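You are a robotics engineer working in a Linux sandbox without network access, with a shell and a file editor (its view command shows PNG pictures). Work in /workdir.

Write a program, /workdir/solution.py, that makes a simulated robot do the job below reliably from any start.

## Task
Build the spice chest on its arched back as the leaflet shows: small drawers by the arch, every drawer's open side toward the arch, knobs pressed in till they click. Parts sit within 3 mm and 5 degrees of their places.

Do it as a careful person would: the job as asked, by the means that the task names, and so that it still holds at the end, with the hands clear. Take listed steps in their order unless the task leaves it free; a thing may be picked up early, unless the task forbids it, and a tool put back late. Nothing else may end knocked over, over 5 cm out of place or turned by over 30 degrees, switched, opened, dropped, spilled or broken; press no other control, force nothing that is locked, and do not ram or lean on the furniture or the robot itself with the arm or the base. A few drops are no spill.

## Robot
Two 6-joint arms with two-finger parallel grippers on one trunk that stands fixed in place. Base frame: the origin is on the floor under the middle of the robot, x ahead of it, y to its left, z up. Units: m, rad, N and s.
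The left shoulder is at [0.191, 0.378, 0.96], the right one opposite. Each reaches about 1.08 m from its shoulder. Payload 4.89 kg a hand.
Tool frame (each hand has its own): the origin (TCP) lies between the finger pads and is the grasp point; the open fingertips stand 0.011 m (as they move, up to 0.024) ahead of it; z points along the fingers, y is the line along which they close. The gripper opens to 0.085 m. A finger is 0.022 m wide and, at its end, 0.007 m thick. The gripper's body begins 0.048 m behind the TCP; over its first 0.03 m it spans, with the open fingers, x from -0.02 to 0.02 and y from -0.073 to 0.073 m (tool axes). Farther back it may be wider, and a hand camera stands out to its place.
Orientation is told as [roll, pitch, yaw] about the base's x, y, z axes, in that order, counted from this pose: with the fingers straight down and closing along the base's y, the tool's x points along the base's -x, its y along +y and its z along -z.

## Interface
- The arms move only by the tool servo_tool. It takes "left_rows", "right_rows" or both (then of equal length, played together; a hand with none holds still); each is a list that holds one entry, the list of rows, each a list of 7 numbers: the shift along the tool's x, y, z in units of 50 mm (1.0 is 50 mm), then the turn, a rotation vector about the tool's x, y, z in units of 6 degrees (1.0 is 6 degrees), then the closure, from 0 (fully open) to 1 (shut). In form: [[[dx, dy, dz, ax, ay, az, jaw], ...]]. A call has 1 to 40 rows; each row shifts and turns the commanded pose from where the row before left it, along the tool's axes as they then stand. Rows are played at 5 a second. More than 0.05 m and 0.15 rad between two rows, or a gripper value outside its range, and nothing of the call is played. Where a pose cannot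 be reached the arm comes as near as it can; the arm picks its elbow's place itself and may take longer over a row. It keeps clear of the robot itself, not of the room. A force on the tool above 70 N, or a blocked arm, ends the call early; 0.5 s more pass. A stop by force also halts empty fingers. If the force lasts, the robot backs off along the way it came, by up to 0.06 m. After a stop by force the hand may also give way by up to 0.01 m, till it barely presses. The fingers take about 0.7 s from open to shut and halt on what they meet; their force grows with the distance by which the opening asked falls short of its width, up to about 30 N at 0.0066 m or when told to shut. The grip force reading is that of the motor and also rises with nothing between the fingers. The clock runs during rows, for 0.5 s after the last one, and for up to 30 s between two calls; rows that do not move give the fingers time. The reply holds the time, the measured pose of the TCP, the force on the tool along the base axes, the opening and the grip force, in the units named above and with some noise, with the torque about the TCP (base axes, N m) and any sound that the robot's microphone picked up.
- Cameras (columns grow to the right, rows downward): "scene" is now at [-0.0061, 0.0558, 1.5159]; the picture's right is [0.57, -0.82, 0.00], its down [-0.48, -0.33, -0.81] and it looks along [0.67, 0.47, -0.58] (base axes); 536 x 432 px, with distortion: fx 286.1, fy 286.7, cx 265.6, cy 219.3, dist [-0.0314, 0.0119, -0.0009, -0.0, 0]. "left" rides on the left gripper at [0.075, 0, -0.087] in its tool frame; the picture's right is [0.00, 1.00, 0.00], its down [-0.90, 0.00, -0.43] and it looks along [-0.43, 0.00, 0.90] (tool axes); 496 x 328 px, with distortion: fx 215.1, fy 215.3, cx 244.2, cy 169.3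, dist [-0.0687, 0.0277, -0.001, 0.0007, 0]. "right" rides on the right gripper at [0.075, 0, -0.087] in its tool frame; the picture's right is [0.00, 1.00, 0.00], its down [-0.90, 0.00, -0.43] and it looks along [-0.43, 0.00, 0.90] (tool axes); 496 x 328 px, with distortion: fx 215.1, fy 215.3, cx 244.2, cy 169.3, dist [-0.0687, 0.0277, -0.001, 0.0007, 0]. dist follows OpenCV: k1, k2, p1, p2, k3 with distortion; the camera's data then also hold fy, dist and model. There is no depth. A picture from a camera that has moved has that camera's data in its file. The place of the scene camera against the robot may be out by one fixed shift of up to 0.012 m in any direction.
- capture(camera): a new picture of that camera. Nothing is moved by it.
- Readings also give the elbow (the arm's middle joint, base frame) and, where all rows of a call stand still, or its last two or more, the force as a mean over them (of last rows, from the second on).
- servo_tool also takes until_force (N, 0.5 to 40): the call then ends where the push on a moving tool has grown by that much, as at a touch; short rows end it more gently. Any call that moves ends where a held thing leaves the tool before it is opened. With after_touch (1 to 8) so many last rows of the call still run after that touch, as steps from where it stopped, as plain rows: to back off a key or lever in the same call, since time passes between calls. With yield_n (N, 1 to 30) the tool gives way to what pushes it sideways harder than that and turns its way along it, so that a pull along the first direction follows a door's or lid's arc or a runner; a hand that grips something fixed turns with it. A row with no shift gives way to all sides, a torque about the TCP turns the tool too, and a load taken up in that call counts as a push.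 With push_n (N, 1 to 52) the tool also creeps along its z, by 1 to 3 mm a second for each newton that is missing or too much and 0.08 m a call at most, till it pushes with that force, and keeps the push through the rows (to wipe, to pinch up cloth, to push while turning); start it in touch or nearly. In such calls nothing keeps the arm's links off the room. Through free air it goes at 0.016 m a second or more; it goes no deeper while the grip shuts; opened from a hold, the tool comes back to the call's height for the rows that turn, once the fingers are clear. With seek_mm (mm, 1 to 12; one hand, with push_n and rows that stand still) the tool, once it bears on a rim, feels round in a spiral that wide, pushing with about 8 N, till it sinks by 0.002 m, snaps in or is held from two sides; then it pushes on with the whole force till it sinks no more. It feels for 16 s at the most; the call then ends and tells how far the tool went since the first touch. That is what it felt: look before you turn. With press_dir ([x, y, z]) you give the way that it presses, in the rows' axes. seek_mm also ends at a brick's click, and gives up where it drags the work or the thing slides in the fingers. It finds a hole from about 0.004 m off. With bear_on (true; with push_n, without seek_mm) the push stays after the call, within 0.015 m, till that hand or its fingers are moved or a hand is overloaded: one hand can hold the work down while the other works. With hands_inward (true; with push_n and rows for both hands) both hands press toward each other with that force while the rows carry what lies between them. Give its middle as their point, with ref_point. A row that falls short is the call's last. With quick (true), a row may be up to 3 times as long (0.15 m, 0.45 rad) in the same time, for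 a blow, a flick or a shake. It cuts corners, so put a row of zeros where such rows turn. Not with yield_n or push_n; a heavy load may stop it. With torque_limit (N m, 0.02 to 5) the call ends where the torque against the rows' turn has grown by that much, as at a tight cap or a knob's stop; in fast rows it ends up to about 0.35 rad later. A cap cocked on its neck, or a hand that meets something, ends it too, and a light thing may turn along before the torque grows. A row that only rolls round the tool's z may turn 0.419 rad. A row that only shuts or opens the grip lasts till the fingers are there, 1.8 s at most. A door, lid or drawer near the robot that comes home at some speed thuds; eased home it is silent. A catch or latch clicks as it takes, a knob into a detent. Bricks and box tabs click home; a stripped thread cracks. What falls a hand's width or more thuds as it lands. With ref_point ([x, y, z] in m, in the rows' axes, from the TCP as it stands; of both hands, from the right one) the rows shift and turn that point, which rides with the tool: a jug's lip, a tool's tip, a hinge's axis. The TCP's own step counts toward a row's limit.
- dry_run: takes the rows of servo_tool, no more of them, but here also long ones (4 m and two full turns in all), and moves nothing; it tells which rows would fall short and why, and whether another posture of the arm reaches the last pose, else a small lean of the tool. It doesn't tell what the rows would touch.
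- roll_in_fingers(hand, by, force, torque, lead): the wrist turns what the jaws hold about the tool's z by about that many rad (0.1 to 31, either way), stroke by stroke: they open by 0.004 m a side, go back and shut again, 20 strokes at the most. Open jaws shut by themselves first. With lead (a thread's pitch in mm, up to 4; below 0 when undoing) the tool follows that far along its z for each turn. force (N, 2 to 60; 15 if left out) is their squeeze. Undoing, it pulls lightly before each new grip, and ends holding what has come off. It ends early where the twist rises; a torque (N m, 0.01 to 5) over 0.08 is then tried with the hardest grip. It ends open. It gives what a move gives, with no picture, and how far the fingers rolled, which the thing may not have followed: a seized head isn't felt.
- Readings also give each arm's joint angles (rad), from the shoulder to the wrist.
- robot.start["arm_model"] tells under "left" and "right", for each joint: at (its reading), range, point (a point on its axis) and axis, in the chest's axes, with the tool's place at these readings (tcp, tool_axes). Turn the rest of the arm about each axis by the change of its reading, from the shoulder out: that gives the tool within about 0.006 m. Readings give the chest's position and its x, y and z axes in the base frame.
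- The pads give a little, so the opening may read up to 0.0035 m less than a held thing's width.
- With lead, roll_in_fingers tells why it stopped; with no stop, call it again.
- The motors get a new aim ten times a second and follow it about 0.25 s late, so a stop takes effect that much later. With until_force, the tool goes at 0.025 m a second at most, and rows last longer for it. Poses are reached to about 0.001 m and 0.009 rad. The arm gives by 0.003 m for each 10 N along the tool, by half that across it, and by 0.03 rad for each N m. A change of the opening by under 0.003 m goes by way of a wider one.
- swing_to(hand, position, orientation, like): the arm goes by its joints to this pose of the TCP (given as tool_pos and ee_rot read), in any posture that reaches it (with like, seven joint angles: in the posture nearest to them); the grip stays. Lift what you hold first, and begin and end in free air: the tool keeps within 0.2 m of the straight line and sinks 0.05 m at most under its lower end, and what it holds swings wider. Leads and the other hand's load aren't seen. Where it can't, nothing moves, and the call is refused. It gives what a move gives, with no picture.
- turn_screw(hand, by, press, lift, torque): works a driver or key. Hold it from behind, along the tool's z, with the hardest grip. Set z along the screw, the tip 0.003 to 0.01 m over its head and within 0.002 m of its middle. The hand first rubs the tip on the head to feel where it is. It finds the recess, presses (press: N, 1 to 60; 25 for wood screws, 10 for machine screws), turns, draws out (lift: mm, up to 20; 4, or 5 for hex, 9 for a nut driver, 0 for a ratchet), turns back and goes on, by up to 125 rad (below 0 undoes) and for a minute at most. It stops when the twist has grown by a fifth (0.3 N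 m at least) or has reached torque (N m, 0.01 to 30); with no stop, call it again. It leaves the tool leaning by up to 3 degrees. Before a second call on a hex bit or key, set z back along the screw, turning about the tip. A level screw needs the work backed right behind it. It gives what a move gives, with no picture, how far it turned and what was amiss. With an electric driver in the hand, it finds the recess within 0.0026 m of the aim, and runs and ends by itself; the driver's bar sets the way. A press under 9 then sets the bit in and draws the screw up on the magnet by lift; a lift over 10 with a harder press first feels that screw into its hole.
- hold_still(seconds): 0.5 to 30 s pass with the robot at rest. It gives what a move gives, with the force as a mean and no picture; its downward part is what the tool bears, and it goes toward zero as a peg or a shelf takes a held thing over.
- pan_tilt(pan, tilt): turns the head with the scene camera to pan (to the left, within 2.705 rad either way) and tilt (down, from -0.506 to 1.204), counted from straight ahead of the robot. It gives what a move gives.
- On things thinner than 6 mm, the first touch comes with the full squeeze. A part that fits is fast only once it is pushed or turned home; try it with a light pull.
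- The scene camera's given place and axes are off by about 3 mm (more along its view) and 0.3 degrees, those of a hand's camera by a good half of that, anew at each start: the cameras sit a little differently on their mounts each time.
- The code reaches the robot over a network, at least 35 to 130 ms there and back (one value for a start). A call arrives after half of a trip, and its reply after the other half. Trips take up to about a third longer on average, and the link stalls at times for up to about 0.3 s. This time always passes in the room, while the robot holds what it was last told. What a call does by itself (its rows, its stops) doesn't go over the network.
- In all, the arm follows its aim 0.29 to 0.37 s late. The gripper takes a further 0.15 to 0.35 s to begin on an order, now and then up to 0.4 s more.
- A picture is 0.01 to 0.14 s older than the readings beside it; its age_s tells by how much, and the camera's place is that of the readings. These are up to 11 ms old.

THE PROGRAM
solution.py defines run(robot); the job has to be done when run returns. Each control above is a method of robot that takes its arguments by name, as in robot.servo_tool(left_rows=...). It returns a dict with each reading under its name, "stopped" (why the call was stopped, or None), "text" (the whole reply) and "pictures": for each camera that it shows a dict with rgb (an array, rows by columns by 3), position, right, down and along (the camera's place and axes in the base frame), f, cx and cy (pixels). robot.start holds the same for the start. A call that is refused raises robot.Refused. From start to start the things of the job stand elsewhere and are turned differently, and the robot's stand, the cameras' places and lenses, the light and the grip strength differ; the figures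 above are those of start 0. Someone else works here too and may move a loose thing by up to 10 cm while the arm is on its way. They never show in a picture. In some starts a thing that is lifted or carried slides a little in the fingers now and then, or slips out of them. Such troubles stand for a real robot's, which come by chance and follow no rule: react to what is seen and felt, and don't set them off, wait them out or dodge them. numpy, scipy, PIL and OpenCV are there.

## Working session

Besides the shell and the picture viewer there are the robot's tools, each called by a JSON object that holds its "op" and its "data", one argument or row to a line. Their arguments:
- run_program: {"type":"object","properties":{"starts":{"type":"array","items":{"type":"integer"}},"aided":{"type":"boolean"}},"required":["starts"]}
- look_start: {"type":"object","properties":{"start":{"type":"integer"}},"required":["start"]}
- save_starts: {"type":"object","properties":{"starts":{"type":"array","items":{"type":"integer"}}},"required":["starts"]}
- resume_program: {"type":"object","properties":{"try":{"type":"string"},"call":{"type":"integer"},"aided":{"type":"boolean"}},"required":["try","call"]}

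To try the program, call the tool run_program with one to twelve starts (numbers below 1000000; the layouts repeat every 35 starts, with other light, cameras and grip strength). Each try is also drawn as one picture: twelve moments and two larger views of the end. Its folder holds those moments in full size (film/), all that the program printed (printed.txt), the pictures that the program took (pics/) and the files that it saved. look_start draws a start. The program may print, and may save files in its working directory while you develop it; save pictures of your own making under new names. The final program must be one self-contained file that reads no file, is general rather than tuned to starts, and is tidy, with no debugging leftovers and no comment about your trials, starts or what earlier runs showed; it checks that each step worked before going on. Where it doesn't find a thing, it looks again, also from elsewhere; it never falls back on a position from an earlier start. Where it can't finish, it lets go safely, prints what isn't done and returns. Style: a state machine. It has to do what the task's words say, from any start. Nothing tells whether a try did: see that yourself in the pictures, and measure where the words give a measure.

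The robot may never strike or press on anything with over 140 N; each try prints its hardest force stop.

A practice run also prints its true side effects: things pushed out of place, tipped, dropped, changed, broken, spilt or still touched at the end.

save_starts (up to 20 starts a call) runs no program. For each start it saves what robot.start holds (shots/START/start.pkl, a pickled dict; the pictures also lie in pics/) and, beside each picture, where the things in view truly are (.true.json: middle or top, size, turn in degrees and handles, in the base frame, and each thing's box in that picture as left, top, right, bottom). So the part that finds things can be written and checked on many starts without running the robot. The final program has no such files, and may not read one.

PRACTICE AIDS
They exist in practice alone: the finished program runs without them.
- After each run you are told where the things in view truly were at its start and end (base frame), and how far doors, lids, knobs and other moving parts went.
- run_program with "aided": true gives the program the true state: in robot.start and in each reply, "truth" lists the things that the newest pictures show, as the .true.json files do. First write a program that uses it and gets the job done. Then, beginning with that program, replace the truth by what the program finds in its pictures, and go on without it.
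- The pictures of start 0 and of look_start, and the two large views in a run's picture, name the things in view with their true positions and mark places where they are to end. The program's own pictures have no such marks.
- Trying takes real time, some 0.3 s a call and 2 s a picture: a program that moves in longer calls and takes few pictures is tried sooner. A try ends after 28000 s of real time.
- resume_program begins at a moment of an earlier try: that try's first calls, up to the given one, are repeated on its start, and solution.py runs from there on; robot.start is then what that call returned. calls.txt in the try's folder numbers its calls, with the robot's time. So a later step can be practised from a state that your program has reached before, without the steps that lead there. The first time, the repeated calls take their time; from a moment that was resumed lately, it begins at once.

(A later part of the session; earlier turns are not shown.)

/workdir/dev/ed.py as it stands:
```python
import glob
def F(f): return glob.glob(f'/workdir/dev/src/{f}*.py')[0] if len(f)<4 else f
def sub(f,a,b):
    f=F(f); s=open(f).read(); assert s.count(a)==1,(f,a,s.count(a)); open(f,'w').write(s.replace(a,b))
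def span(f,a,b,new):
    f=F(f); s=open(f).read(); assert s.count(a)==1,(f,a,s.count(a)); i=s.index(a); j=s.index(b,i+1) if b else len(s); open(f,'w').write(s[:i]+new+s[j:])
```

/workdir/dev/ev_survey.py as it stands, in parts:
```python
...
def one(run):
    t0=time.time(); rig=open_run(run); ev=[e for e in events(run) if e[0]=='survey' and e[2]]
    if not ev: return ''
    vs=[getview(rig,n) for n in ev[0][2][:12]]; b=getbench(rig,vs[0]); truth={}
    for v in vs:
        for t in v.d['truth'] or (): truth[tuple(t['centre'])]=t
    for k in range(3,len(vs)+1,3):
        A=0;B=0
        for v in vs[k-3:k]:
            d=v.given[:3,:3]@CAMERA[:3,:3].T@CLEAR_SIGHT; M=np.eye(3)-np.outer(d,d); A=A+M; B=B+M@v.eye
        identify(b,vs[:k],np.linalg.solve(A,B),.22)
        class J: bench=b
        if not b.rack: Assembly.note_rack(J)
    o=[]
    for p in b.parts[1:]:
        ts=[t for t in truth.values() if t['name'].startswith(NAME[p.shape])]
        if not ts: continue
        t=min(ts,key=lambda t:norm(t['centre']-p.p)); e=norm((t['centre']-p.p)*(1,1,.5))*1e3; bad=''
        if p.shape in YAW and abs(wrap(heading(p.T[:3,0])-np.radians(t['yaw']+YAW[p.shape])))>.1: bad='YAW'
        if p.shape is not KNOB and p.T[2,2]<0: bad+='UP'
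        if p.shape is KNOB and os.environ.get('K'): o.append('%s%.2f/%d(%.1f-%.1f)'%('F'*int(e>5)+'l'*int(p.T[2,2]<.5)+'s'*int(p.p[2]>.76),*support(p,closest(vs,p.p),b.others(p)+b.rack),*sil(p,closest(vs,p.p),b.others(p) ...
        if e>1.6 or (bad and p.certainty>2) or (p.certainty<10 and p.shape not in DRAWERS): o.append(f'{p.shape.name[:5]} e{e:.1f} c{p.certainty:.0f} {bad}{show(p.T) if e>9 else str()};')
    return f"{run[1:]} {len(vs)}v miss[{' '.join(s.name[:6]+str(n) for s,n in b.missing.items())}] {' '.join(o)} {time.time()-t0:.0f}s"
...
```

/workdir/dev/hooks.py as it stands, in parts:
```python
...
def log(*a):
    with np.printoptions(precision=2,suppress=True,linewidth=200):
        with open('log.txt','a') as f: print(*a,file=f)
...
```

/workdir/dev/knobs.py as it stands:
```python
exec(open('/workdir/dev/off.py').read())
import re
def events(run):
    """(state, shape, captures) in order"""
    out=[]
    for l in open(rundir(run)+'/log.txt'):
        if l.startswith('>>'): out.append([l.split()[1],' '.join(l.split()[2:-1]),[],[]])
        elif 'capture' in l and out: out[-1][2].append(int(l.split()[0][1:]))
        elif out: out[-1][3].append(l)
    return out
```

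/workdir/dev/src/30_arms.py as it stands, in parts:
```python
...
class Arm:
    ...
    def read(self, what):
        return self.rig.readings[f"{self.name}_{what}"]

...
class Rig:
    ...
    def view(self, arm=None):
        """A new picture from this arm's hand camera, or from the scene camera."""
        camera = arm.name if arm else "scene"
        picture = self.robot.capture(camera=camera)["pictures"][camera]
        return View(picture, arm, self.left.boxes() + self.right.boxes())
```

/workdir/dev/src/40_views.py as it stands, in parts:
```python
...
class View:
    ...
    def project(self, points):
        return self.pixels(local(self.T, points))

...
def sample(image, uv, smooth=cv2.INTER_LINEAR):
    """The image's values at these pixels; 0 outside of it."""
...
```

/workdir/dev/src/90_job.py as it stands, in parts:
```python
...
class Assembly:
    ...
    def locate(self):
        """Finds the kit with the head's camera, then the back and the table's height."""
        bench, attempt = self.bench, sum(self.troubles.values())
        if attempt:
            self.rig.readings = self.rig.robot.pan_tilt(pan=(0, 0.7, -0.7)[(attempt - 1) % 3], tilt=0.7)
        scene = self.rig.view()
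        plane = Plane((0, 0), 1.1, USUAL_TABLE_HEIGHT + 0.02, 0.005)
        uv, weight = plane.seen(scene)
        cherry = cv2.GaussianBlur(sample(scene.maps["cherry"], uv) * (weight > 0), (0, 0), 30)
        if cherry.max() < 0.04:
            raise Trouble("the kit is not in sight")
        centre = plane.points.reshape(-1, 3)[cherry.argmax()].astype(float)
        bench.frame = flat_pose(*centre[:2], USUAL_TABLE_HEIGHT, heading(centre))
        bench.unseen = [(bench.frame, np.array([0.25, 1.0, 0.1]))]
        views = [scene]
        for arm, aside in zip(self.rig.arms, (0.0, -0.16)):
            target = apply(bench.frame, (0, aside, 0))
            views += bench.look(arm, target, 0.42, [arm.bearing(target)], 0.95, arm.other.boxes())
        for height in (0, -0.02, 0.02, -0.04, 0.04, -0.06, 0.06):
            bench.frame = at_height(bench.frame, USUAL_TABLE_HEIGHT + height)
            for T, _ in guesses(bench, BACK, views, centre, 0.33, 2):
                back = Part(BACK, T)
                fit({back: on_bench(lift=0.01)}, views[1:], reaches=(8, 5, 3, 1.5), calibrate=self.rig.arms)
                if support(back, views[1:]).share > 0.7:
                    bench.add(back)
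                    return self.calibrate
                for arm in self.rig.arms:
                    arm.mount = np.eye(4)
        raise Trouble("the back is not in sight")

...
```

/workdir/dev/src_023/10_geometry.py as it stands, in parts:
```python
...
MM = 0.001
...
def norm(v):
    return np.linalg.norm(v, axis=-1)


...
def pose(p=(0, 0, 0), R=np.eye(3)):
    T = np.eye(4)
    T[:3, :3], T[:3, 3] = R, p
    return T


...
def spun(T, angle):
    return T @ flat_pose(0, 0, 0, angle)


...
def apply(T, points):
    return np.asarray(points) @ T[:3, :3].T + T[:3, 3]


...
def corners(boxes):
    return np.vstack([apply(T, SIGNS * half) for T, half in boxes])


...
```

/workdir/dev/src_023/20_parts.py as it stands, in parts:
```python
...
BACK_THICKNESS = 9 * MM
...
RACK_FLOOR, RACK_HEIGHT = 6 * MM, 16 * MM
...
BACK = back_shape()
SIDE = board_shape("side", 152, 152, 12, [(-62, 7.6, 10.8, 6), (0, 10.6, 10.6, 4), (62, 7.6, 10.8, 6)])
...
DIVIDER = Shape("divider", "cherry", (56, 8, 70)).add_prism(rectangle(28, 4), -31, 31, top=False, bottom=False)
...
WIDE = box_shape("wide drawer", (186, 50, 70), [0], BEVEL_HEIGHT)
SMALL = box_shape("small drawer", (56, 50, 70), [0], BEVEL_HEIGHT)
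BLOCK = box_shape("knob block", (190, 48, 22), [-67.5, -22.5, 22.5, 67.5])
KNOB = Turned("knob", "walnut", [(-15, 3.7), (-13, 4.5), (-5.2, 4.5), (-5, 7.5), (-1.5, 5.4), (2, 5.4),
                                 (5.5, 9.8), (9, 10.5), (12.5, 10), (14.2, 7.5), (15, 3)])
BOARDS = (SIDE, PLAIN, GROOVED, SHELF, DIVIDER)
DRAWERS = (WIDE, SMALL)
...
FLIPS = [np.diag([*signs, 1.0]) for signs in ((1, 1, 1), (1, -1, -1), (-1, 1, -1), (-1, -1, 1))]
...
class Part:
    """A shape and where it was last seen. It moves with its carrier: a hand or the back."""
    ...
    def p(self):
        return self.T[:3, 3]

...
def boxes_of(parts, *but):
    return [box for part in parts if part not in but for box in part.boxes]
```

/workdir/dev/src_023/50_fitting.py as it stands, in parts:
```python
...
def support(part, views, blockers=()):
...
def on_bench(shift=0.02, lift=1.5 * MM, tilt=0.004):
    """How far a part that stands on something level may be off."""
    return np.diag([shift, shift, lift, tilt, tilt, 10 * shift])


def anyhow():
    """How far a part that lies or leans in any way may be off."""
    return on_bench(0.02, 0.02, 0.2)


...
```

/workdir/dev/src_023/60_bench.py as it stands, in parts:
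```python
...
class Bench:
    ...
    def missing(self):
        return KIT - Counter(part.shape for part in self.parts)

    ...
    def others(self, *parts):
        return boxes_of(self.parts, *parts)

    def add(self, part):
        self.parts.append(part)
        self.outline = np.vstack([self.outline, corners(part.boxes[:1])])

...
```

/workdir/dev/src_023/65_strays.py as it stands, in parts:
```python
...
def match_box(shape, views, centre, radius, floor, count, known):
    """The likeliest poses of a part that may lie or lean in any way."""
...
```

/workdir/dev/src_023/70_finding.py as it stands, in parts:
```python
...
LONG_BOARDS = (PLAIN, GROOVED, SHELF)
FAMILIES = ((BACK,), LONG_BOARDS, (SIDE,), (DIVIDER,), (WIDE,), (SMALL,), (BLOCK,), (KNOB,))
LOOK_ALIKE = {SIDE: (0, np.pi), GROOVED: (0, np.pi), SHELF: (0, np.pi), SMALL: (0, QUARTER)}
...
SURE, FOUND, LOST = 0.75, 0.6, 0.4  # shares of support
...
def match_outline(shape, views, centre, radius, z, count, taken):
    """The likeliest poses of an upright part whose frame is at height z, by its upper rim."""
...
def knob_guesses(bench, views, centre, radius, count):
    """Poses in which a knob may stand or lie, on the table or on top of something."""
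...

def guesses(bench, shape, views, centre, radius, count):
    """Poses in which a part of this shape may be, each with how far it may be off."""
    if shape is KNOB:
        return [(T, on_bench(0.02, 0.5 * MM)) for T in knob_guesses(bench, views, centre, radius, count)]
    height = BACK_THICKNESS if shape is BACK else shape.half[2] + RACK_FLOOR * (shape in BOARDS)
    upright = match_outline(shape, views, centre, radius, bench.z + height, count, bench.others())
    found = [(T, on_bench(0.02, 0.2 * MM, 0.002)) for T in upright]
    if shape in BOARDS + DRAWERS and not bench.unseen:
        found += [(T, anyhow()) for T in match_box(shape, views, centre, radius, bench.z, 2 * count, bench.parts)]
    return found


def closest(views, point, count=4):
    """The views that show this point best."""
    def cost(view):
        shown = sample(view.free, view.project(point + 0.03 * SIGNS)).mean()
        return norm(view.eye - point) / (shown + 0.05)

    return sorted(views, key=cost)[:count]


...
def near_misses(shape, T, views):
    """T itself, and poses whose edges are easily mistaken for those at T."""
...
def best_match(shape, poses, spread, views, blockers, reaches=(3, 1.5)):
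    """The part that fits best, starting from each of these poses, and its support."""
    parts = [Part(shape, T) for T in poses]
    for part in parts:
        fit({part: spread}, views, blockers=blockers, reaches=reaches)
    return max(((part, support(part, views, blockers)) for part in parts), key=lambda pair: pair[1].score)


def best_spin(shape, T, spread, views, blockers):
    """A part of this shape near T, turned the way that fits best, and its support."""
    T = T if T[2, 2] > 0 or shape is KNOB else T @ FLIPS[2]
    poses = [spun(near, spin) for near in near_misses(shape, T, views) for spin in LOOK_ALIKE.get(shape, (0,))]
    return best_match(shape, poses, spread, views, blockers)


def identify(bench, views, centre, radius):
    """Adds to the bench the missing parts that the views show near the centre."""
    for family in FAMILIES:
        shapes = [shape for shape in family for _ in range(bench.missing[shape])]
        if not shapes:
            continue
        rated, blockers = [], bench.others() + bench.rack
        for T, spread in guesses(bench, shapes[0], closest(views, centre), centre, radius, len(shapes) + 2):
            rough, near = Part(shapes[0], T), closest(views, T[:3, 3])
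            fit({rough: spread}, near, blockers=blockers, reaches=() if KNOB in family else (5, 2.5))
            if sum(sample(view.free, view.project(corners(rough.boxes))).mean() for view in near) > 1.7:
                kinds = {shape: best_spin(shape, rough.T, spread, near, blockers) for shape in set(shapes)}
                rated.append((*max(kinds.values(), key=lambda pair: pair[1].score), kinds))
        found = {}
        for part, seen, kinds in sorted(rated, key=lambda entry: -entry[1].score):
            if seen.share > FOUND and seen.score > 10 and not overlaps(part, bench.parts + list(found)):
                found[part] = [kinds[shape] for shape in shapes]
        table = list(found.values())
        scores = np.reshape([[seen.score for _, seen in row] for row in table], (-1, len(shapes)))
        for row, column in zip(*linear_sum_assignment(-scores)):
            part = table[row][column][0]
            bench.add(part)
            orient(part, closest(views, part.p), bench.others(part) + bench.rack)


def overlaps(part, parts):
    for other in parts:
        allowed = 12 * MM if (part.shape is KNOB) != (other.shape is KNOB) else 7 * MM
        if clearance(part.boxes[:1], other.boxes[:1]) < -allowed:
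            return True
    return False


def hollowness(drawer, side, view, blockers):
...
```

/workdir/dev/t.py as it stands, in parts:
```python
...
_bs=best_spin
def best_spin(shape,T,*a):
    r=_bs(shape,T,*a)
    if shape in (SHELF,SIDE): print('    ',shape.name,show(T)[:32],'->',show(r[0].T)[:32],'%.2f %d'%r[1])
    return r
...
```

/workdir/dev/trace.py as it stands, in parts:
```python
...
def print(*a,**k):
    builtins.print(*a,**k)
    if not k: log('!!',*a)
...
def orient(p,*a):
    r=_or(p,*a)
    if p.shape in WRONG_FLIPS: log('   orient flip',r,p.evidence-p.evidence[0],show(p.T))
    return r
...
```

View /workdir/v/a.png

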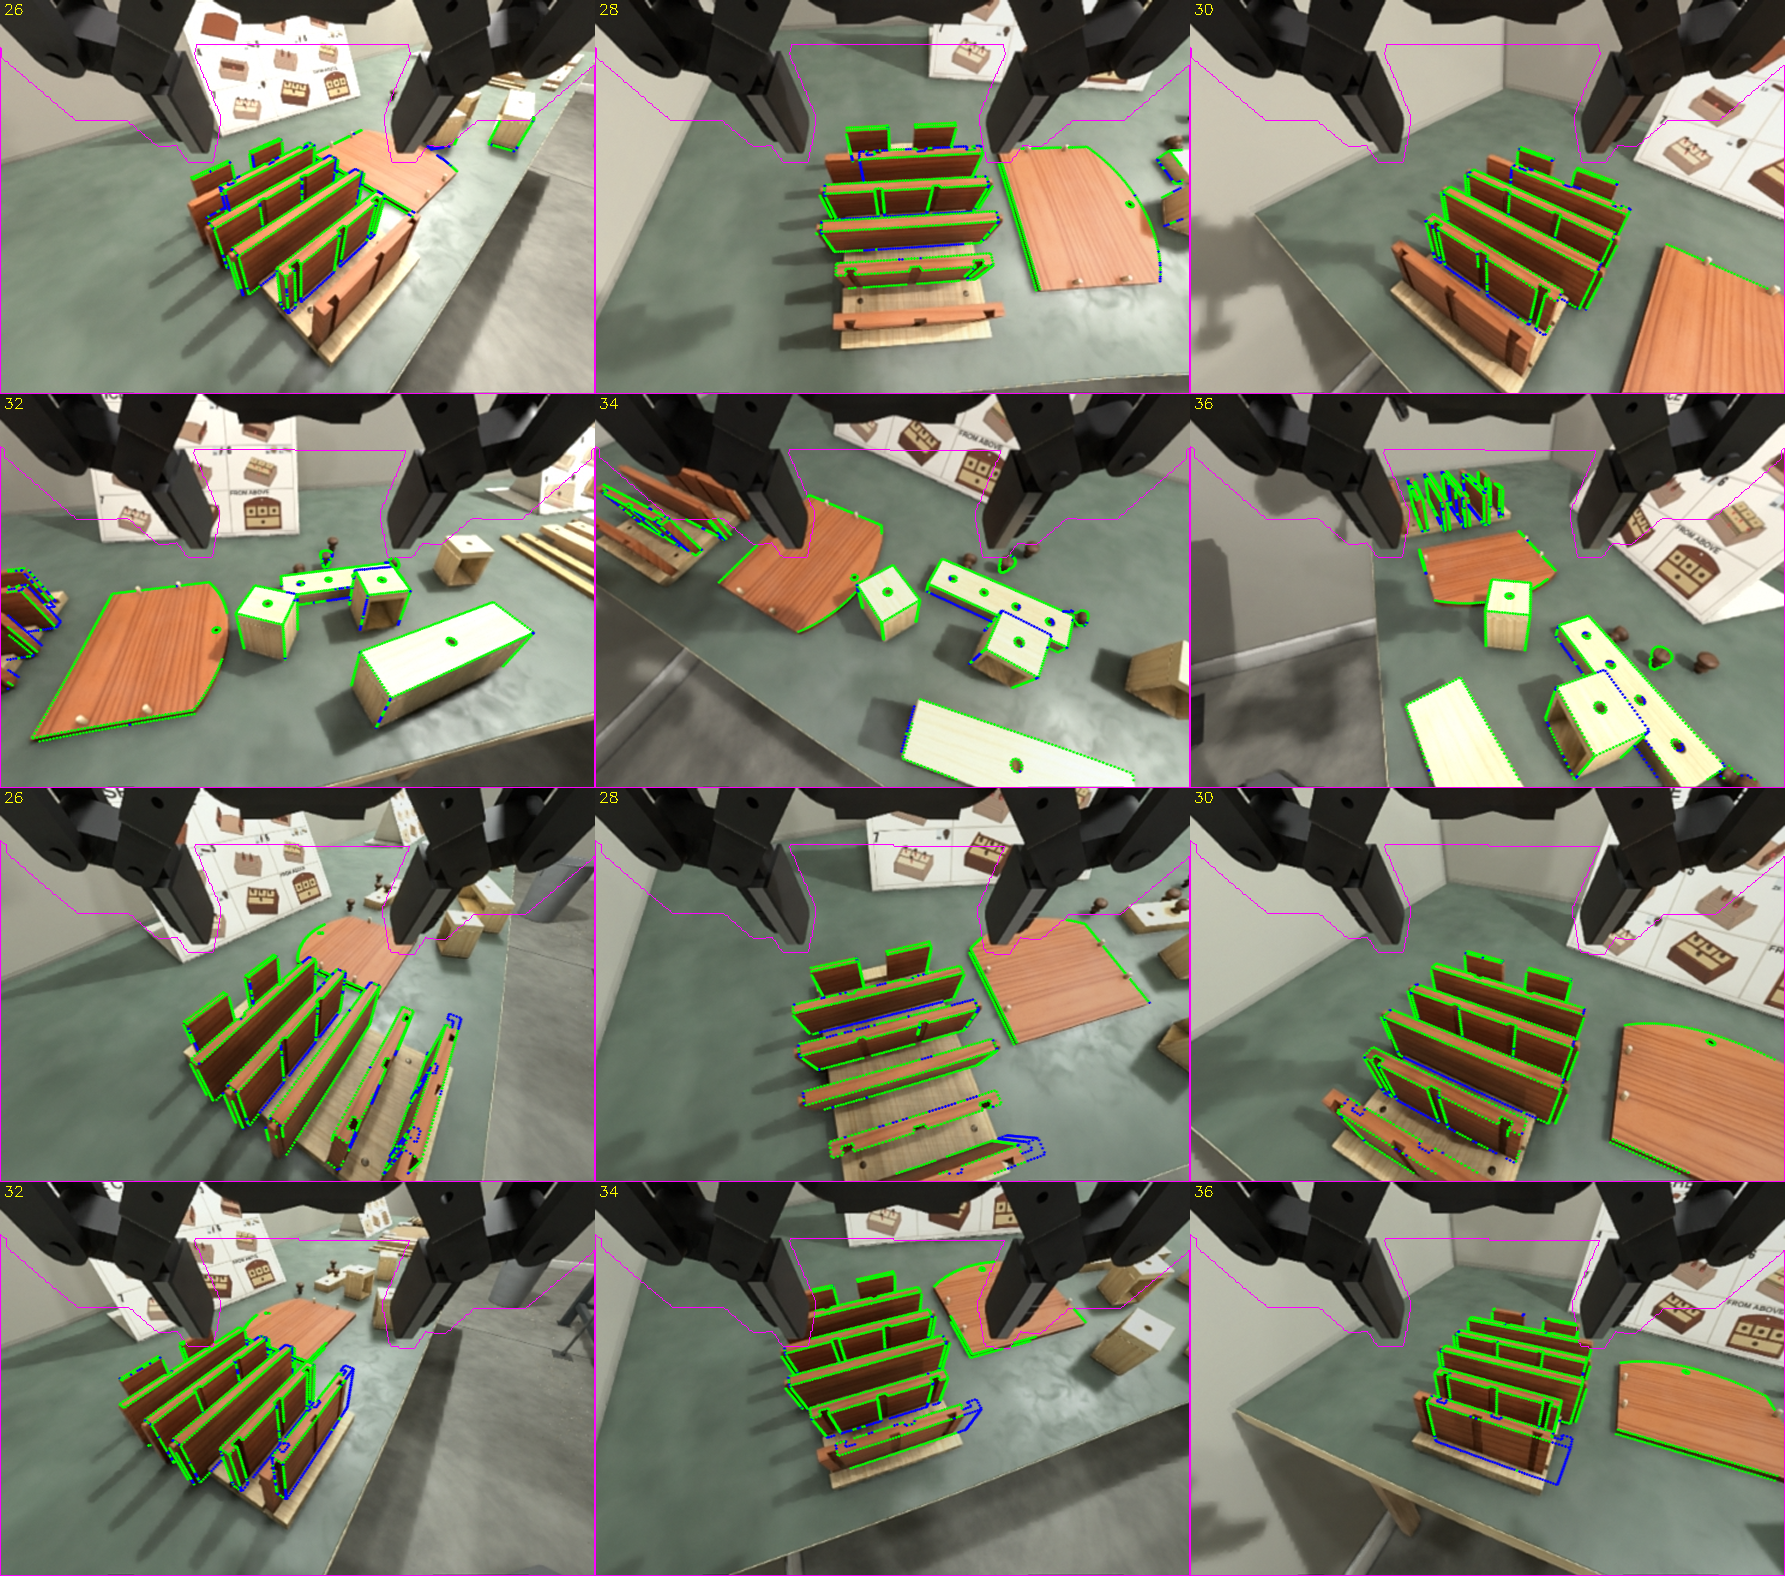

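```bash
cd /workdir && cat > /tmp/e.py <<'E'
exec(open('dev/ed.py').read())
sub('70',"""FAMILIES = ((BACK,), LONG_BOARDS, (SIDE,), (DIVIDER,), (WIDE,), (SMALL,), (BLOCK,), (KNOB,))""",
"""FAMILIES = ((BACK,), (*LONG_BOARDS, SIDE), (DIVIDER,), (WIDE,), (SMALL,), (BLOCK,), (KNOB,))""")
span('70','def best_spin(','def overlaps(','''def best_spin(shape, T, spread, views, blockers):
    """A part of this shape near T, slid along and turned the way that fits best, and its support."""
    T = T if T[2, 2] > 0 or shape is KNOB else T @ FLIPS[2]
    if shape in (*LONG_BOARDS, SIDE, WIDE):
        slid = (T @ pose(X * shift * MM) for shift in range(-26, 27, 2))
        T = max(slid, key=lambda T: support(Part(shape, T), views, blockers).score)
    poses = [spun(near, spin) for near in near_misses(shape, T, views) for spin in LOOK_ALIKE.get(shape, (0,))]
    return best_match(shape, poses, spread, views, blockers)


def sightings(bench, shapes, views, centre, radius):
    """For each spot where one of these look-alike shapes shows, the best fit of each of them there."""
    rated, blockers = [], bench.others() + bench.rack
    for guessed in dict.fromkeys((shapes[0], shapes[-1])):
        for T, spread in guesses(bench, guessed, closest(views, centre), centre, radius, len(shapes) + 3):
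            near, sure = closest(views, T[:3, 3]), [part for part, seen, _ in rated if seen.share > SURE]
            shown = sum(sample(view.free, view.project(apply(T, corners(guessed.boxes)))).mean() for view in near)
            if shown < 1.7 or (guessed is not KNOB and overlaps(Part(guessed, T), sure)):
                continue
            if guessed is not KNOB:
                T = best_match(guessed, [spun(T, yaw) for yaw in (0, -0.04, 0.04)], spread, near, blockers, (4, 2))[0].T
            kinds = {shape: best_spin(shape, T, spread, near, blockers) for shape in set(shapes)}
            rated.append((*max(kinds.values(), key=lambda pair: pair[1].score), kinds))
    found = {}
    for part, seen, kinds in sorted(rated, key=lambda entry: -entry[1].score):
        if seen.share > FOUND and seen.score > 10 and not overlaps(part, bench.parts + list(found)):
            found[part] = [kinds[shape] for shape in shapes]
    return list(found.values())


def identify(bench, views, centre, radius):
    """Adds to the bench the missing parts that the views show near the centre."""
    for family in FAMILIES:
        shapes = [shape for shape in family for _ in range(bench.missing[shape])]
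        if shapes and (bench.rack or KNOB not in family):
            table = sightings(bench, shapes, views, centre, radius)
            scores = np.reshape([[seen.score for _, seen in row] for row in table], (-1, len(shapes)))
            for row, column in zip(*linear_sum_assignment(-scores)):
                part = table[row][column][0]
                bench.add(part)
                orient(part, closest(views, part.p), bench.others(part) + bench.rack)


''')
sub('/workdir/dev/ev_survey.py',"identify(b,vs[:k],np.linalg.solve(A,B),.22)","identify(b,vs[:k],np.linalg.solve(A,B)+rng.uniform(-1,1,3)*(1,1,0)*.02*('J' in os.environ),.22)")
sub('/workdir/dev/ev_survey.py',"    t0=time.time(); rig","    rng=np.random.default_rng(int(os.environ.get('J',0))); t0=time.time(); rig")
sub('/workdir/dev/ev_survey.py',"if e>1.6 or (bad and p.certainty>2) or (p.certainty<10 and","if e>2.4 or (bad and p.certainty>2) or (p.certainty<4 and")
E
python3 /tmp/e.py; for j in 1 2; do J=$j python3 dev/ev_survey.py runs/018* runs/021* runs/022* runs/023* > /tmp/sv$j.txt; done; cat /tmp/sv1.txt /tmp/sv2.txt | grep -v -E 'miss\[(knob.)?\]  [0-9]+s'; cat /tmp/sv1.txt | awk '{print $NF}' | tr '\n' ' '
```

```text
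18_start13 9v miss[side2 knob4]  10s
18_start19 6v miss[side1]  12s
21_start14 9v miss[side1] knob e7.6 cinf ; knob e9.8 cinf (900.3 -324.1 747.9) yaw -75.96 tilt 76.00; 14s

21_start6 12v miss[small 1 knob1]  16s
21_start7 9v miss[] knob e9.8 cinf (912.8 -382.1 747.4) yaw -77.03 tilt 76.00; 10s
22_start0 9v miss[plain 1 knob1]  12s
22_start21 9v miss[side1]  9s
22_start6 9v miss[side1 knob1]  14s
23_start32 9v miss[side1 knob1]  11s
23_start42 9v miss[] knob e10.1 cinf (912.9 -383.8 747.5) yaw -118.68 tilt 76.00; 15s
23_start47 9v miss[side1 knob1]  13s
18_start13 9v miss[side2 knob4]  12s
18_start16 6v miss[small 1 knob2]  8s
18_start19 6v miss[side1 knob1]  11s
21_start14 9v miss[side1 knob1] knob e18.9 cinf (909.0 -326.9 747.9) yaw -106.78 tilt 76.00; knob e7.4 cinf ; 15s

21_start7 9v miss[] knob e8.9 cinf ; 10s
22_start0 9v miss[plain 1 knob1]  13s
22_start21 9v miss[side1 knob2]  9s
22_start6 9v miss[side1 knob1]  14s
23_start32 9v miss[side1 knob2]  10s
23_start42 9v miss[] knob e10.1 cinf (912.9 -384.3 747.5) yaw -116.45 tilt 76.00; 15s
23_start47 9v miss[side1 knob2] knob e9.5 cinf (872.2 -267.5 747.7) yaw -118.55 tilt 76.00; 14s
9s 9s 10s 8s 8s 9s 12s 13s 13s 13s 9s 10s 14s 10s  9s 16s 10s 16s 10s 12s 12s 12s 9s 12s 10s 12s 9s 14s 10s 9s 10s 9s 8s 8s 13s 11s 13s 11s 11s 15s 12s 13s 9s 
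```

```bash
cd /workdir && cat > /tmp/e.py <<'E'
exec(open('dev/ed.py').read())
span('70','def guesses(','def closest(','''def guesses(bench, shape, views, centre, radius, count, known):
    """Poses in which a part of this shape may be beside the known parts, each with how far it may be off."""
    if shape is KNOB:
        return [(T, on_bench(0.02, 0.5 * MM)) for T in knob_guesses(bench, views, centre, radius, count)]
    height = BACK_THICKNESS if shape is BACK else shape.half[2] + RACK_FLOOR * (shape in BOARDS)
    upright = match_outline(shape, views, centre, radius, bench.z + height, count, boxes_of(known))
    found = [(T, on_bench(0.02, 0.2 * MM, 0.002)) for T in upright]
    if shape in BOARDS + DRAWERS and not bench.unseen:
        found += [(T, anyhow()) for T in match_box(shape, views, centre, radius, bench.z, 2 * count, known)]
    return found


''')
sub('70',"""    rated, blockers = [], bench.others() + bench.rack
    for guessed in dict.fromkeys((shapes[0], shapes[-1])):
        for T, spread in guesses(bench, guessed, closest(views, centre), centre, radius, len(shapes) + 3):
            near, sure = closest(views, T[:3, 3]), [part for part, seen, _ in rated if seen.share > SURE]
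""","""    rated, sure = [], []
    for guessed in dict.fromkeys(shapes):
        for T, spread in guesses(bench, guessed, closest(views, centre), centre, radius,
                                 len(shapes) - len(sure) + 2, bench.parts + sure):
            if len(sure) == len(shapes):
                break
            near, blockers = closest(views, T[:3, 3]), boxes_of(bench.parts + sure) + bench.rack
""")
sub('70',"""            rated.append((*max(kinds.values(), key=lambda pair: pair[1].score), kinds))
""","""            part, seen = max(kinds.values(), key=lambda pair: pair[1].score)
            rated.append((part, seen, kinds))
            sure += [part] * (seen.share > SURE and seen.count > 200)
""")
sub('70',"if shown < 1.7 or (guessed is not KNOB and overlaps(Part(guessed, T), sure)):","if shown < 1.7 or overlaps(Part(guessed, T), sure):")
sub('90',"for T, _ in guesses(bench, BACK, views, centre, 0.33, 2):","for T in match_outline(BACK, views, centre, 0.33, bench.z + BACK_THICKNESS, 2, []):")
E
python3 /tmp/e.py; for j in 1 2; do J=$j python3 dev/ev_survey.py runs/018* runs/021* runs/022* runs/023* > /tmp/sv$j.txt; done; cat /tmp/sv1.txt /tmp/sv2.txt | grep -v -E 'miss\[(knob.)?\]  [0-9]+s'; cat /tmp/sv1.txt | awk '{print $NF}' | tr '\n' ' '
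```

```text
21_start14 9v miss[] knob e7.6 cinf ; knob e9.8 cinf (900.3 -324.1 747.9) yaw -75.96 tilt 76.00; 14s

21_start6 12v miss[small 1 knob1]  14s
21_start7 9v miss[] knob e9.8 cinf (912.8 -382.1 747.4) yaw -77.03 tilt 76.00; 10s
23_start42 9v miss[] side e1.9 c0 YAW; knob e10.1 cinf (912.9 -383.8 747.5) yaw -118.68 tilt 76.00; 11s
18_start16 6v miss[small 1 knob2]  14s
21_start14 9v miss[knob1] knob e18.9 cinf (909.0 -326.9 747.9) yaw -106.78 tilt 76.00; knob e7.4 cinf ; 14s

21_start7 9v miss[] knob e8.9 cinf ; 10s
23_start42 9v miss[] knob e10.1 cinf (912.9 -384.3 747.5) yaw -116.45 tilt 76.00; 14s
23_start47 9v miss[knob2] knob e9.5 cinf (872.2 -267.5 747.7) yaw -118.55 tilt 76.00; 13s
15s 11s 17s 9s 15s 10s 12s 15s 16s 14s 10s 10s 14s 14s  10s 14s 10s 18s 13s 12s 11s 16s 13s 15s 10s 16s 8s 13s 10s 14s 14s 10s 13s 12s 13s 11s 11s 8s 16s 11s 10s 13s 10s 
```

```bash
cd /workdir && cat > dev/t.py <<'E'
import re,glob,numpy as np
for f in sorted(glob.glob('/workdir/runs/02[123]*/log.txt')+glob.glob('/workdir/runs/018*/log.txt')):
    st=None
    for l in open(f):
        if l.startswith('>>'): st=l.split()[1:-1]
        m=re.search(r'slid \[(.*?)\]mm \[(.*?)\]mrad',l)
        if m and st[0]=='align':
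            a=np.array(m.group(1).split(),float); b=np.array(m.group(2).split(),float)
            if np.linalg.norm(a)>2.5 or np.abs(b[:2]).max()>45: print(f.split('/')[-2],' '.join(st[1:]),a,b)
E
python3 dev/t.py; grep -h '!!' runs/02[123]*/log.txt | sed 's/^!! //' | sort | uniq -c | sort -rn | head -50; cat dev/mc.py
```

```text
018_start13 shelf [-2.1  0.2  2.1] [-2.  5. -1.]
018_start13 small drawer [-0.3 -0.  -4.2] [-5. 22.  3.]
018_start13 small drawer [-0.5 -0.2 -6.2] [ 0. 32.  0.]
018_start17 divider [2.6 0.2 1.3] [-2.  1.  1.]
018_start19 side [ 0.3  0.2 -3.3] [-2. -5. -0.]
018_start19 plain dovetailed board [-4.2 -0.3  2.1] [-2.  9. -1.]
018_start19 grooved dovetailed board [ 1.2 -0.2 -6.1] [ 2. -2. -2.]
018_start2 side [-1.  -0.2 -3.3] [ 4.  1. -0.]
018_start4 divider [ 1.5 -0.2 -3.9] [ 3.  2. -1.]
018_start4 knob [-0.4  0.1 -2.8] [-3. 10.  0.]
021_start14 shelf [2.  0.3 4.4] [  2. -10.  -2.]
021_start14 small drawer [-0.2  0.5  3. ] [-9. 13. -2.]
021_start7 grooved dovetailed board [ 1.8 -0.3  2.3] [ 15. -13.  -8.]
021_start9 divider [-0.7 -0.   2.5] [-2. -2.  2.]
021_start9 small drawer [ 0.2  0.  -4.6] [-12.  -5.   1.]
022_start0 small drawer [-1.6 -0.5 -3.9] [ 5. 23.  7.]
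022_start0 small drawer [-1.   0.6  2.8] [ 17. -10.  -2.]
022_start18 side [  1.4   0.1 -17. ] [ 6.  2. -1.]
022_start18 divider [ 0.5  0.  -4.7] [5. 5. 4.]
022_start22 side [-8.4 -0.4 -0.4] [-2.  9. -8.]
022_start22 divider [-1.   0.   2.7] [ 5. -7.  3.]
022_start22 wide drawer [-1.3  0.2 -8.9] [ 2. 12.  1.]
022_start24 small drawer [ 0.5  0.3 -4.2] [-3. 24.  1.]
022_start6 knob [0.  2.7 0.6] [-8.  0. -0.]
022_start7 divider [0.  0.4 2.5] [-1. -2.  5.]
022_start8 knob [-2.6  0.1 -0.3] [  1. -29.   0.]
023_start27 plain dovetailed board [-2.5  0.1  1.6] [1. 8. 0.]
023_start27 divider [-0.5 -0.   2.5] [ 6. -3. -2.]
023_start27 small drawer [-0.2 -0.2 -3.5] [-7. 13.  6.]
023_start27 knob [-0.3 -0.   3. ] [ 0. -5.  0.]
023_start31 plain dovetailed board [-2.2 -0.2 -2.1] [-3. -5. -1.]
023_start31 divider [ 0.8  0.1 -4.4] [ 1. 17. -0.]
023_start32 side [  2.5  -0.4 -16.6] [-31. 192.  -2.]
023_start33 side [ -0.4   0.4 -11.4] [18. -2.  2.]
023_start33 shelf [  1.4   0.2 -15.3] [ 4. -6.  2.]
023_start33 divider [-0.4 -0.2 -4.4] [2. 6. 4.]
023_start33 small drawer [-0.1  1.  -6.6] [29.  1. -1.]
023_start33 knob [ 0.2  0.5 -3.9] [ 2.  5. -0.]
023_start45 side [-0.7 -0.3 -3.4] [ 2.  7. -0.]
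023_start45 grooved dovetailed board [  0.5  -0.1 -15.5] [  4. -11.  -2.]
023_start47 wide drawer [ 0.8  0.4 -5.8] [  3. -14.  -1.]
023_start55 divider [ 1.2 -0.1  2.7] [ 2. 18. -3.]
     20 select: there is no way to grip the knob
     19 The spice chest is built.
     15 survey: the knob is not to be found
     12 align: there is no free way for the right arm
      6 survey: there is no free way for the left arm
      6 Not done: 1 x knob
      5 select: there is no way to grip the side
      5 select: there is no way to grip the plain dovetailed board
      5 enter: the divider does not find its way in
      5 align: it is not clear which way round the side is
      4 carry: the right arm was stopped on its way
      3 pick: the knob is no longer where it was
      2 draw_near: the arched back is no longer where it was
      2 carry: the left arm was stopped on its way
      2 Not done: 2 x side, 1 x plain dovetailed board, 1 x grooved dovetailed board, 1 x shelf, 2 x divider, 3 x small drawer, 1 x wide drawer, 4 x knob
      2 Not done: 1 x side, 1 x plain dovetailed board, 1 x grooved dovetailed board, 1 x shelf, 2 x divider, 3 x small drawer, 1 x wide drawer, 4 x knob
      2 Not done: 1 x plain dovetailed board
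      1 survey: the small drawer is not to be found
      1 survey: the left arm was stopped on its way
      1 pick: the small drawer slipped from the fingers
      1 pick: the small drawer is no longer where it was
      1 pick: the fingers met something on their way to the small drawer
      1 pick: the fingers did not close on the small drawer
      1 pick: the fingers did not close on the knob
      1 enter: the knob does not find its way in
      1 enter: the grooved dovetailed board does not find its way in
      1 carry: the side slipped from the fingers
      1 align: it is not clear which way round the wide drawer is
      1 Not done: 2 x divider, 3 x small drawer, 1 x wide drawer, 4 x knob
      1 Not done: 1 x shelf, 4 x knob
      1 Not done: 1 x plain dovetailed board, 1 x grooved dovetailed board, 1 x shelf, 2 x divider, 3 x small drawer, 1 x wide drawer, 4 x knob
exec(open('/workdir/dev/mock.py').read())
kind,N=sys.argv[1],int(sys.argv[2]); res=Counter(); t0=time.time()
ims=[]
def top(b,part,i):
    im=np.full((180,180,3),255,np.uint8); k=1200 if part.shape is KNOB else 600
    for bx,col in [(x,(0,0,0)) for x in b.others(part)+b.surroundings()]+[(part.boxes[0],(0,0,255))]:
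        P=(90-(corners([bx])-part.p)[:,1::-1]*k).astype(np.int32); cv2.polylines(im,[cv2.convexHull(P)],True,col)
    cv2.circle(im,tuple((90-part.T[1::-1,2]*.009*k).astype(int).tolist()),3,(0,0,255)); cv2.putText(im,str(i),(3,14),0,.5,(255,0,0)); cv2.rectangle(im,(0,0),(179,179),(0,200,0)); return im
def rot(rng): return turn(UP*rng.uniform(0,7))
for i in ([int(a) for a in sys.argv[3:]] or range(N)):
    rng=np.random.default_rng(i); run=RUNS[i%6]; cs=checks(run)
    k={'knob':rng.integers(11,15),'block':rng.integers(11,15),'head':rng.integers(11,15),'drawer':rng.integers(7,11),'board':rng.integers(1,7)}[kind]
    job=load(run,cs[k-1]); b=job.bench; sh=job.place.shape; ps=b.loose(sh)
    if not ps: continue
    part=ps[0]
    keep=b.loose; b.loose=lambda *s:[p for p in keep(*s) if p.shape is not sh or p is part]
    o=part.p.copy()
    for _ in range(3000):
        t=rng.uniform(-.1,1 if kind!='head' else .2); p=o*(1-t)+b.back.p*t+rng.normal(size=3)*.03
        if kind=='block' and b.loose(BLOCK): p=b.loose(BLOCK)[0].p+rng.normal(size=3)*.05
        if sh is KNOB: T=pose((*p[:2],b.z),rot(rng))@(UPTURNED_KNOB if kind=='head' else LYING_KNOB)
        else:
            R=rot(rng)@(turn(X*QUARTER) if kind=='board' else [turn(X*QUARTER),turn(-X*QUARTER),turn(X*np.pi),turn(Y*QUARTER)][rng.integers(4 if sh is SMALL else 3)])
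            T=pose((*p[:2],b.z+np.abs(R[2])@sh.half),R)
        part.T=T; c=clearance(part.boxes,b.others(part)+b.rack)
        if kind=='board':
            while clearance(part.boxes,b.others(part)+b.rack)<0: part.T=shifted(part.T,UP*MM)
            if c>0 or hidden(part.p,[part.p-UP*.02],b.others(part)+b.rack)[0]: break
        elif c>0 and (kind!='block' or c<.003 or not b.loose(BLOCK)): break
    b.outline=np.vstack([b.outline,corners(part.boxes)]); s0=show(part.T); t1=time.time(); im=top(b,part,i)
    seq=play(job); res[' '.join(s[:40] for s in seq)]+=1
    if seq and seq[-1][0]=='!' or time.time()-t1>10: print(i,run,k,sh.name[:8],s0,seq,'%.0fs'%(time.time()-t1)); ims.append(im)
if ims: sheet(ims,8,f'/tmp/{kind}.png')
print(res,time.time()-t0)
```

```bash
cd /workdir && cat > dev/t.py <<'E'
import re,glob,numpy as np,collections
D=collections.defaultdict(list); P=collections.defaultdict(list)
for f in sorted(glob.glob('/workdir/runs/02[23]*/log.txt')):
    st=None; n=0
    for l in open(f):
        if l.startswith('>>'):
            if st and st[0]=='enter':
                P[' '.join(st[1:])].append(n)
                if last is not None and 'slide_home' in l: D[' '.join(st[1:])].append((*last,f.split('/')[-2]))
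            st=l.split()[1:-1]; last=None; n=0
        if l.startswith('   h '): n+=1; last=None
        m=re.search(r'   at \[(.*?)\]mm \[(.*?)\]mrad',l)
        if m: last=np.array((m.group(1)+' '+m.group(2)).split(),float)
for k,v in D.items():
    A=np.abs(np.array([x[:6] for x in v],float)); print(k,len(A),np.sort(A,0)[-3:].T.tolist())
for k,v in P.items(): print(k,sorted(collections.Counter(v).items()))
E
python3 dev/t.py; grep -h 'sits' runs/02[23]*/log.txt | python3 -c "
import sys,re,numpy as np,collections
D=collections.defaultdict(list)
for l in sys.stdin:
    m=re.search(r'sits (.*?) (\S+) \[(.*?)\]mm \[(.*?)\]mrad sup (\S+) (\d+)',l)
    a=np.array(m.group(3).split(),float); D[m.group(1)].append([*np.abs(a),float(m.group(5))])
    if m.group(2)=='None': print(l.strip())
for k,v in D.items(): v=np.sort(np.array(v),0); print(k,len(v),v[-4:,:3].T.tolist(),v[:4,3])
"
```

```text
side 47 [[1.4, 1.8, 2.6], [0.9, 1.4, 9.2], [5.8, 5.9, 9.4], [6.0, 7.0, 9.0], [6.0, 7.0, 9.0], [8.0, 9.0, 16.0]]
plain dovetailed board 22 [[0.6, 0.6, 0.9], [0.8, 1.3, 1.4], [62.9, 62.9, 63.0], [11.0, 11.0, 26.0], [7.0, 8.0, 8.0], [5.0, 6.0, 8.0]]
grooved dovetailed board 22 [[0.7, 0.7, 0.9], [0.8, 0.8, 0.8], [62.8, 63.0, 63.1], [9.0, 10.0, 12.0], [6.0, 7.0, 8.0], [5.0, 7.0, 8.0]]
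shelf 22 [[0.8, 1.0, 1.4], [0.5, 0.6, 0.8], [62.5, 62.5, 62.6], [11.0, 12.0, 14.0], [8.0, 8.0, 12.0], [6.0, 7.0, 7.0]]
wide drawer 22 [[1.0, 1.2, 1.8], [1.1, 1.2, 1.3], [62.5, 62.8, 63.0], [11.0, 11.0, 13.0], [6.0, 6.0, 9.0], [6.0, 6.0, 6.0]]
side [(1, 40), (2, 5), (3, 2)]
plain dovetailed board [(1, 20), (2, 2)]
grooved dovetailed board [(1, 20), (3, 2)]
shelf [(1, 21), (2, 1)]
divider [(1, 43), (2, 1)]
small drawer [(1, 66)]
wide drawer [(1, 21), (2, 1)]
knob [(1, 78), (2, 3), (3, 2), (5, 1)]
sits side None [-1.7 4.8 8.3]mm [-21 60 5]mrad sup 0.22 754 chest 0.55
sits plain do None [-4.6 0.7 0.9]mm [14 1 -3]mrad sup 0.87 558 chest 0.78
sits side None [4.0 -3.1 11.9]mm [-21 174 1]mrad sup 0.32 683 chest 0.63
side 92 [[0.9, 1.3, 1.7, 4.0], [1.0, 1.8, 3.1, 4.8], [1.0, 8.3, 8.8, 11.9]] [0.22 0.32 0.38 0.77]
plain do 42 [[1.0, 1.0, 1.4, 4.6], [0.8, 0.9, 1.1, 1.2], [1.4, 1.5, 1.7, 1.9]] [0.71 0.74 0.74 0.75]
grooved  42 [[1.0, 1.1, 1.5, 1.5], [1.3, 1.3, 1.5, 2.1], [0.9, 1.0, 1.2, 1.9]] [0.67 0.67 0.69 0.7 ]
shelf 42 [[0.8, 1.0, 1.8, 2.6], [0.8, 0.8, 0.8, 1.7], [1.1, 1.1, 1.3, 1.4]] [0.55 0.6  0.65 0.68]
divider 83 [[1.3, 1.7, 1.9, 1.9], [0.9, 1.0, 1.0, 1.0], [4.2, 4.5, 4.8, 6.3]] [0.58 0.59 0.6  0.6 ]
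small dr 120 [[1.4, 1.4, 1.8, 1.9], [1.4, 1.5, 1.6, 1.7], [1.9, 1.9, 2.4, 4.0]] [0.68 0.69 0.69 0.7 ]
wide dra 40 [[1.1, 1.1, 1.1, 1.4], [0.9, 1.0, 1.0, 1.2], [1.1, 1.1, 1.2, 1.2]] [0.73 0.75 0.76 0.78]
knob 156 [[1.4, 1.5, 1.7, 1.7], [1.3, 1.3, 1.4, 1.7], [1.0, 1.0, 1.4, 1.9]] [0.7  0.75 0.76 0.77]
```

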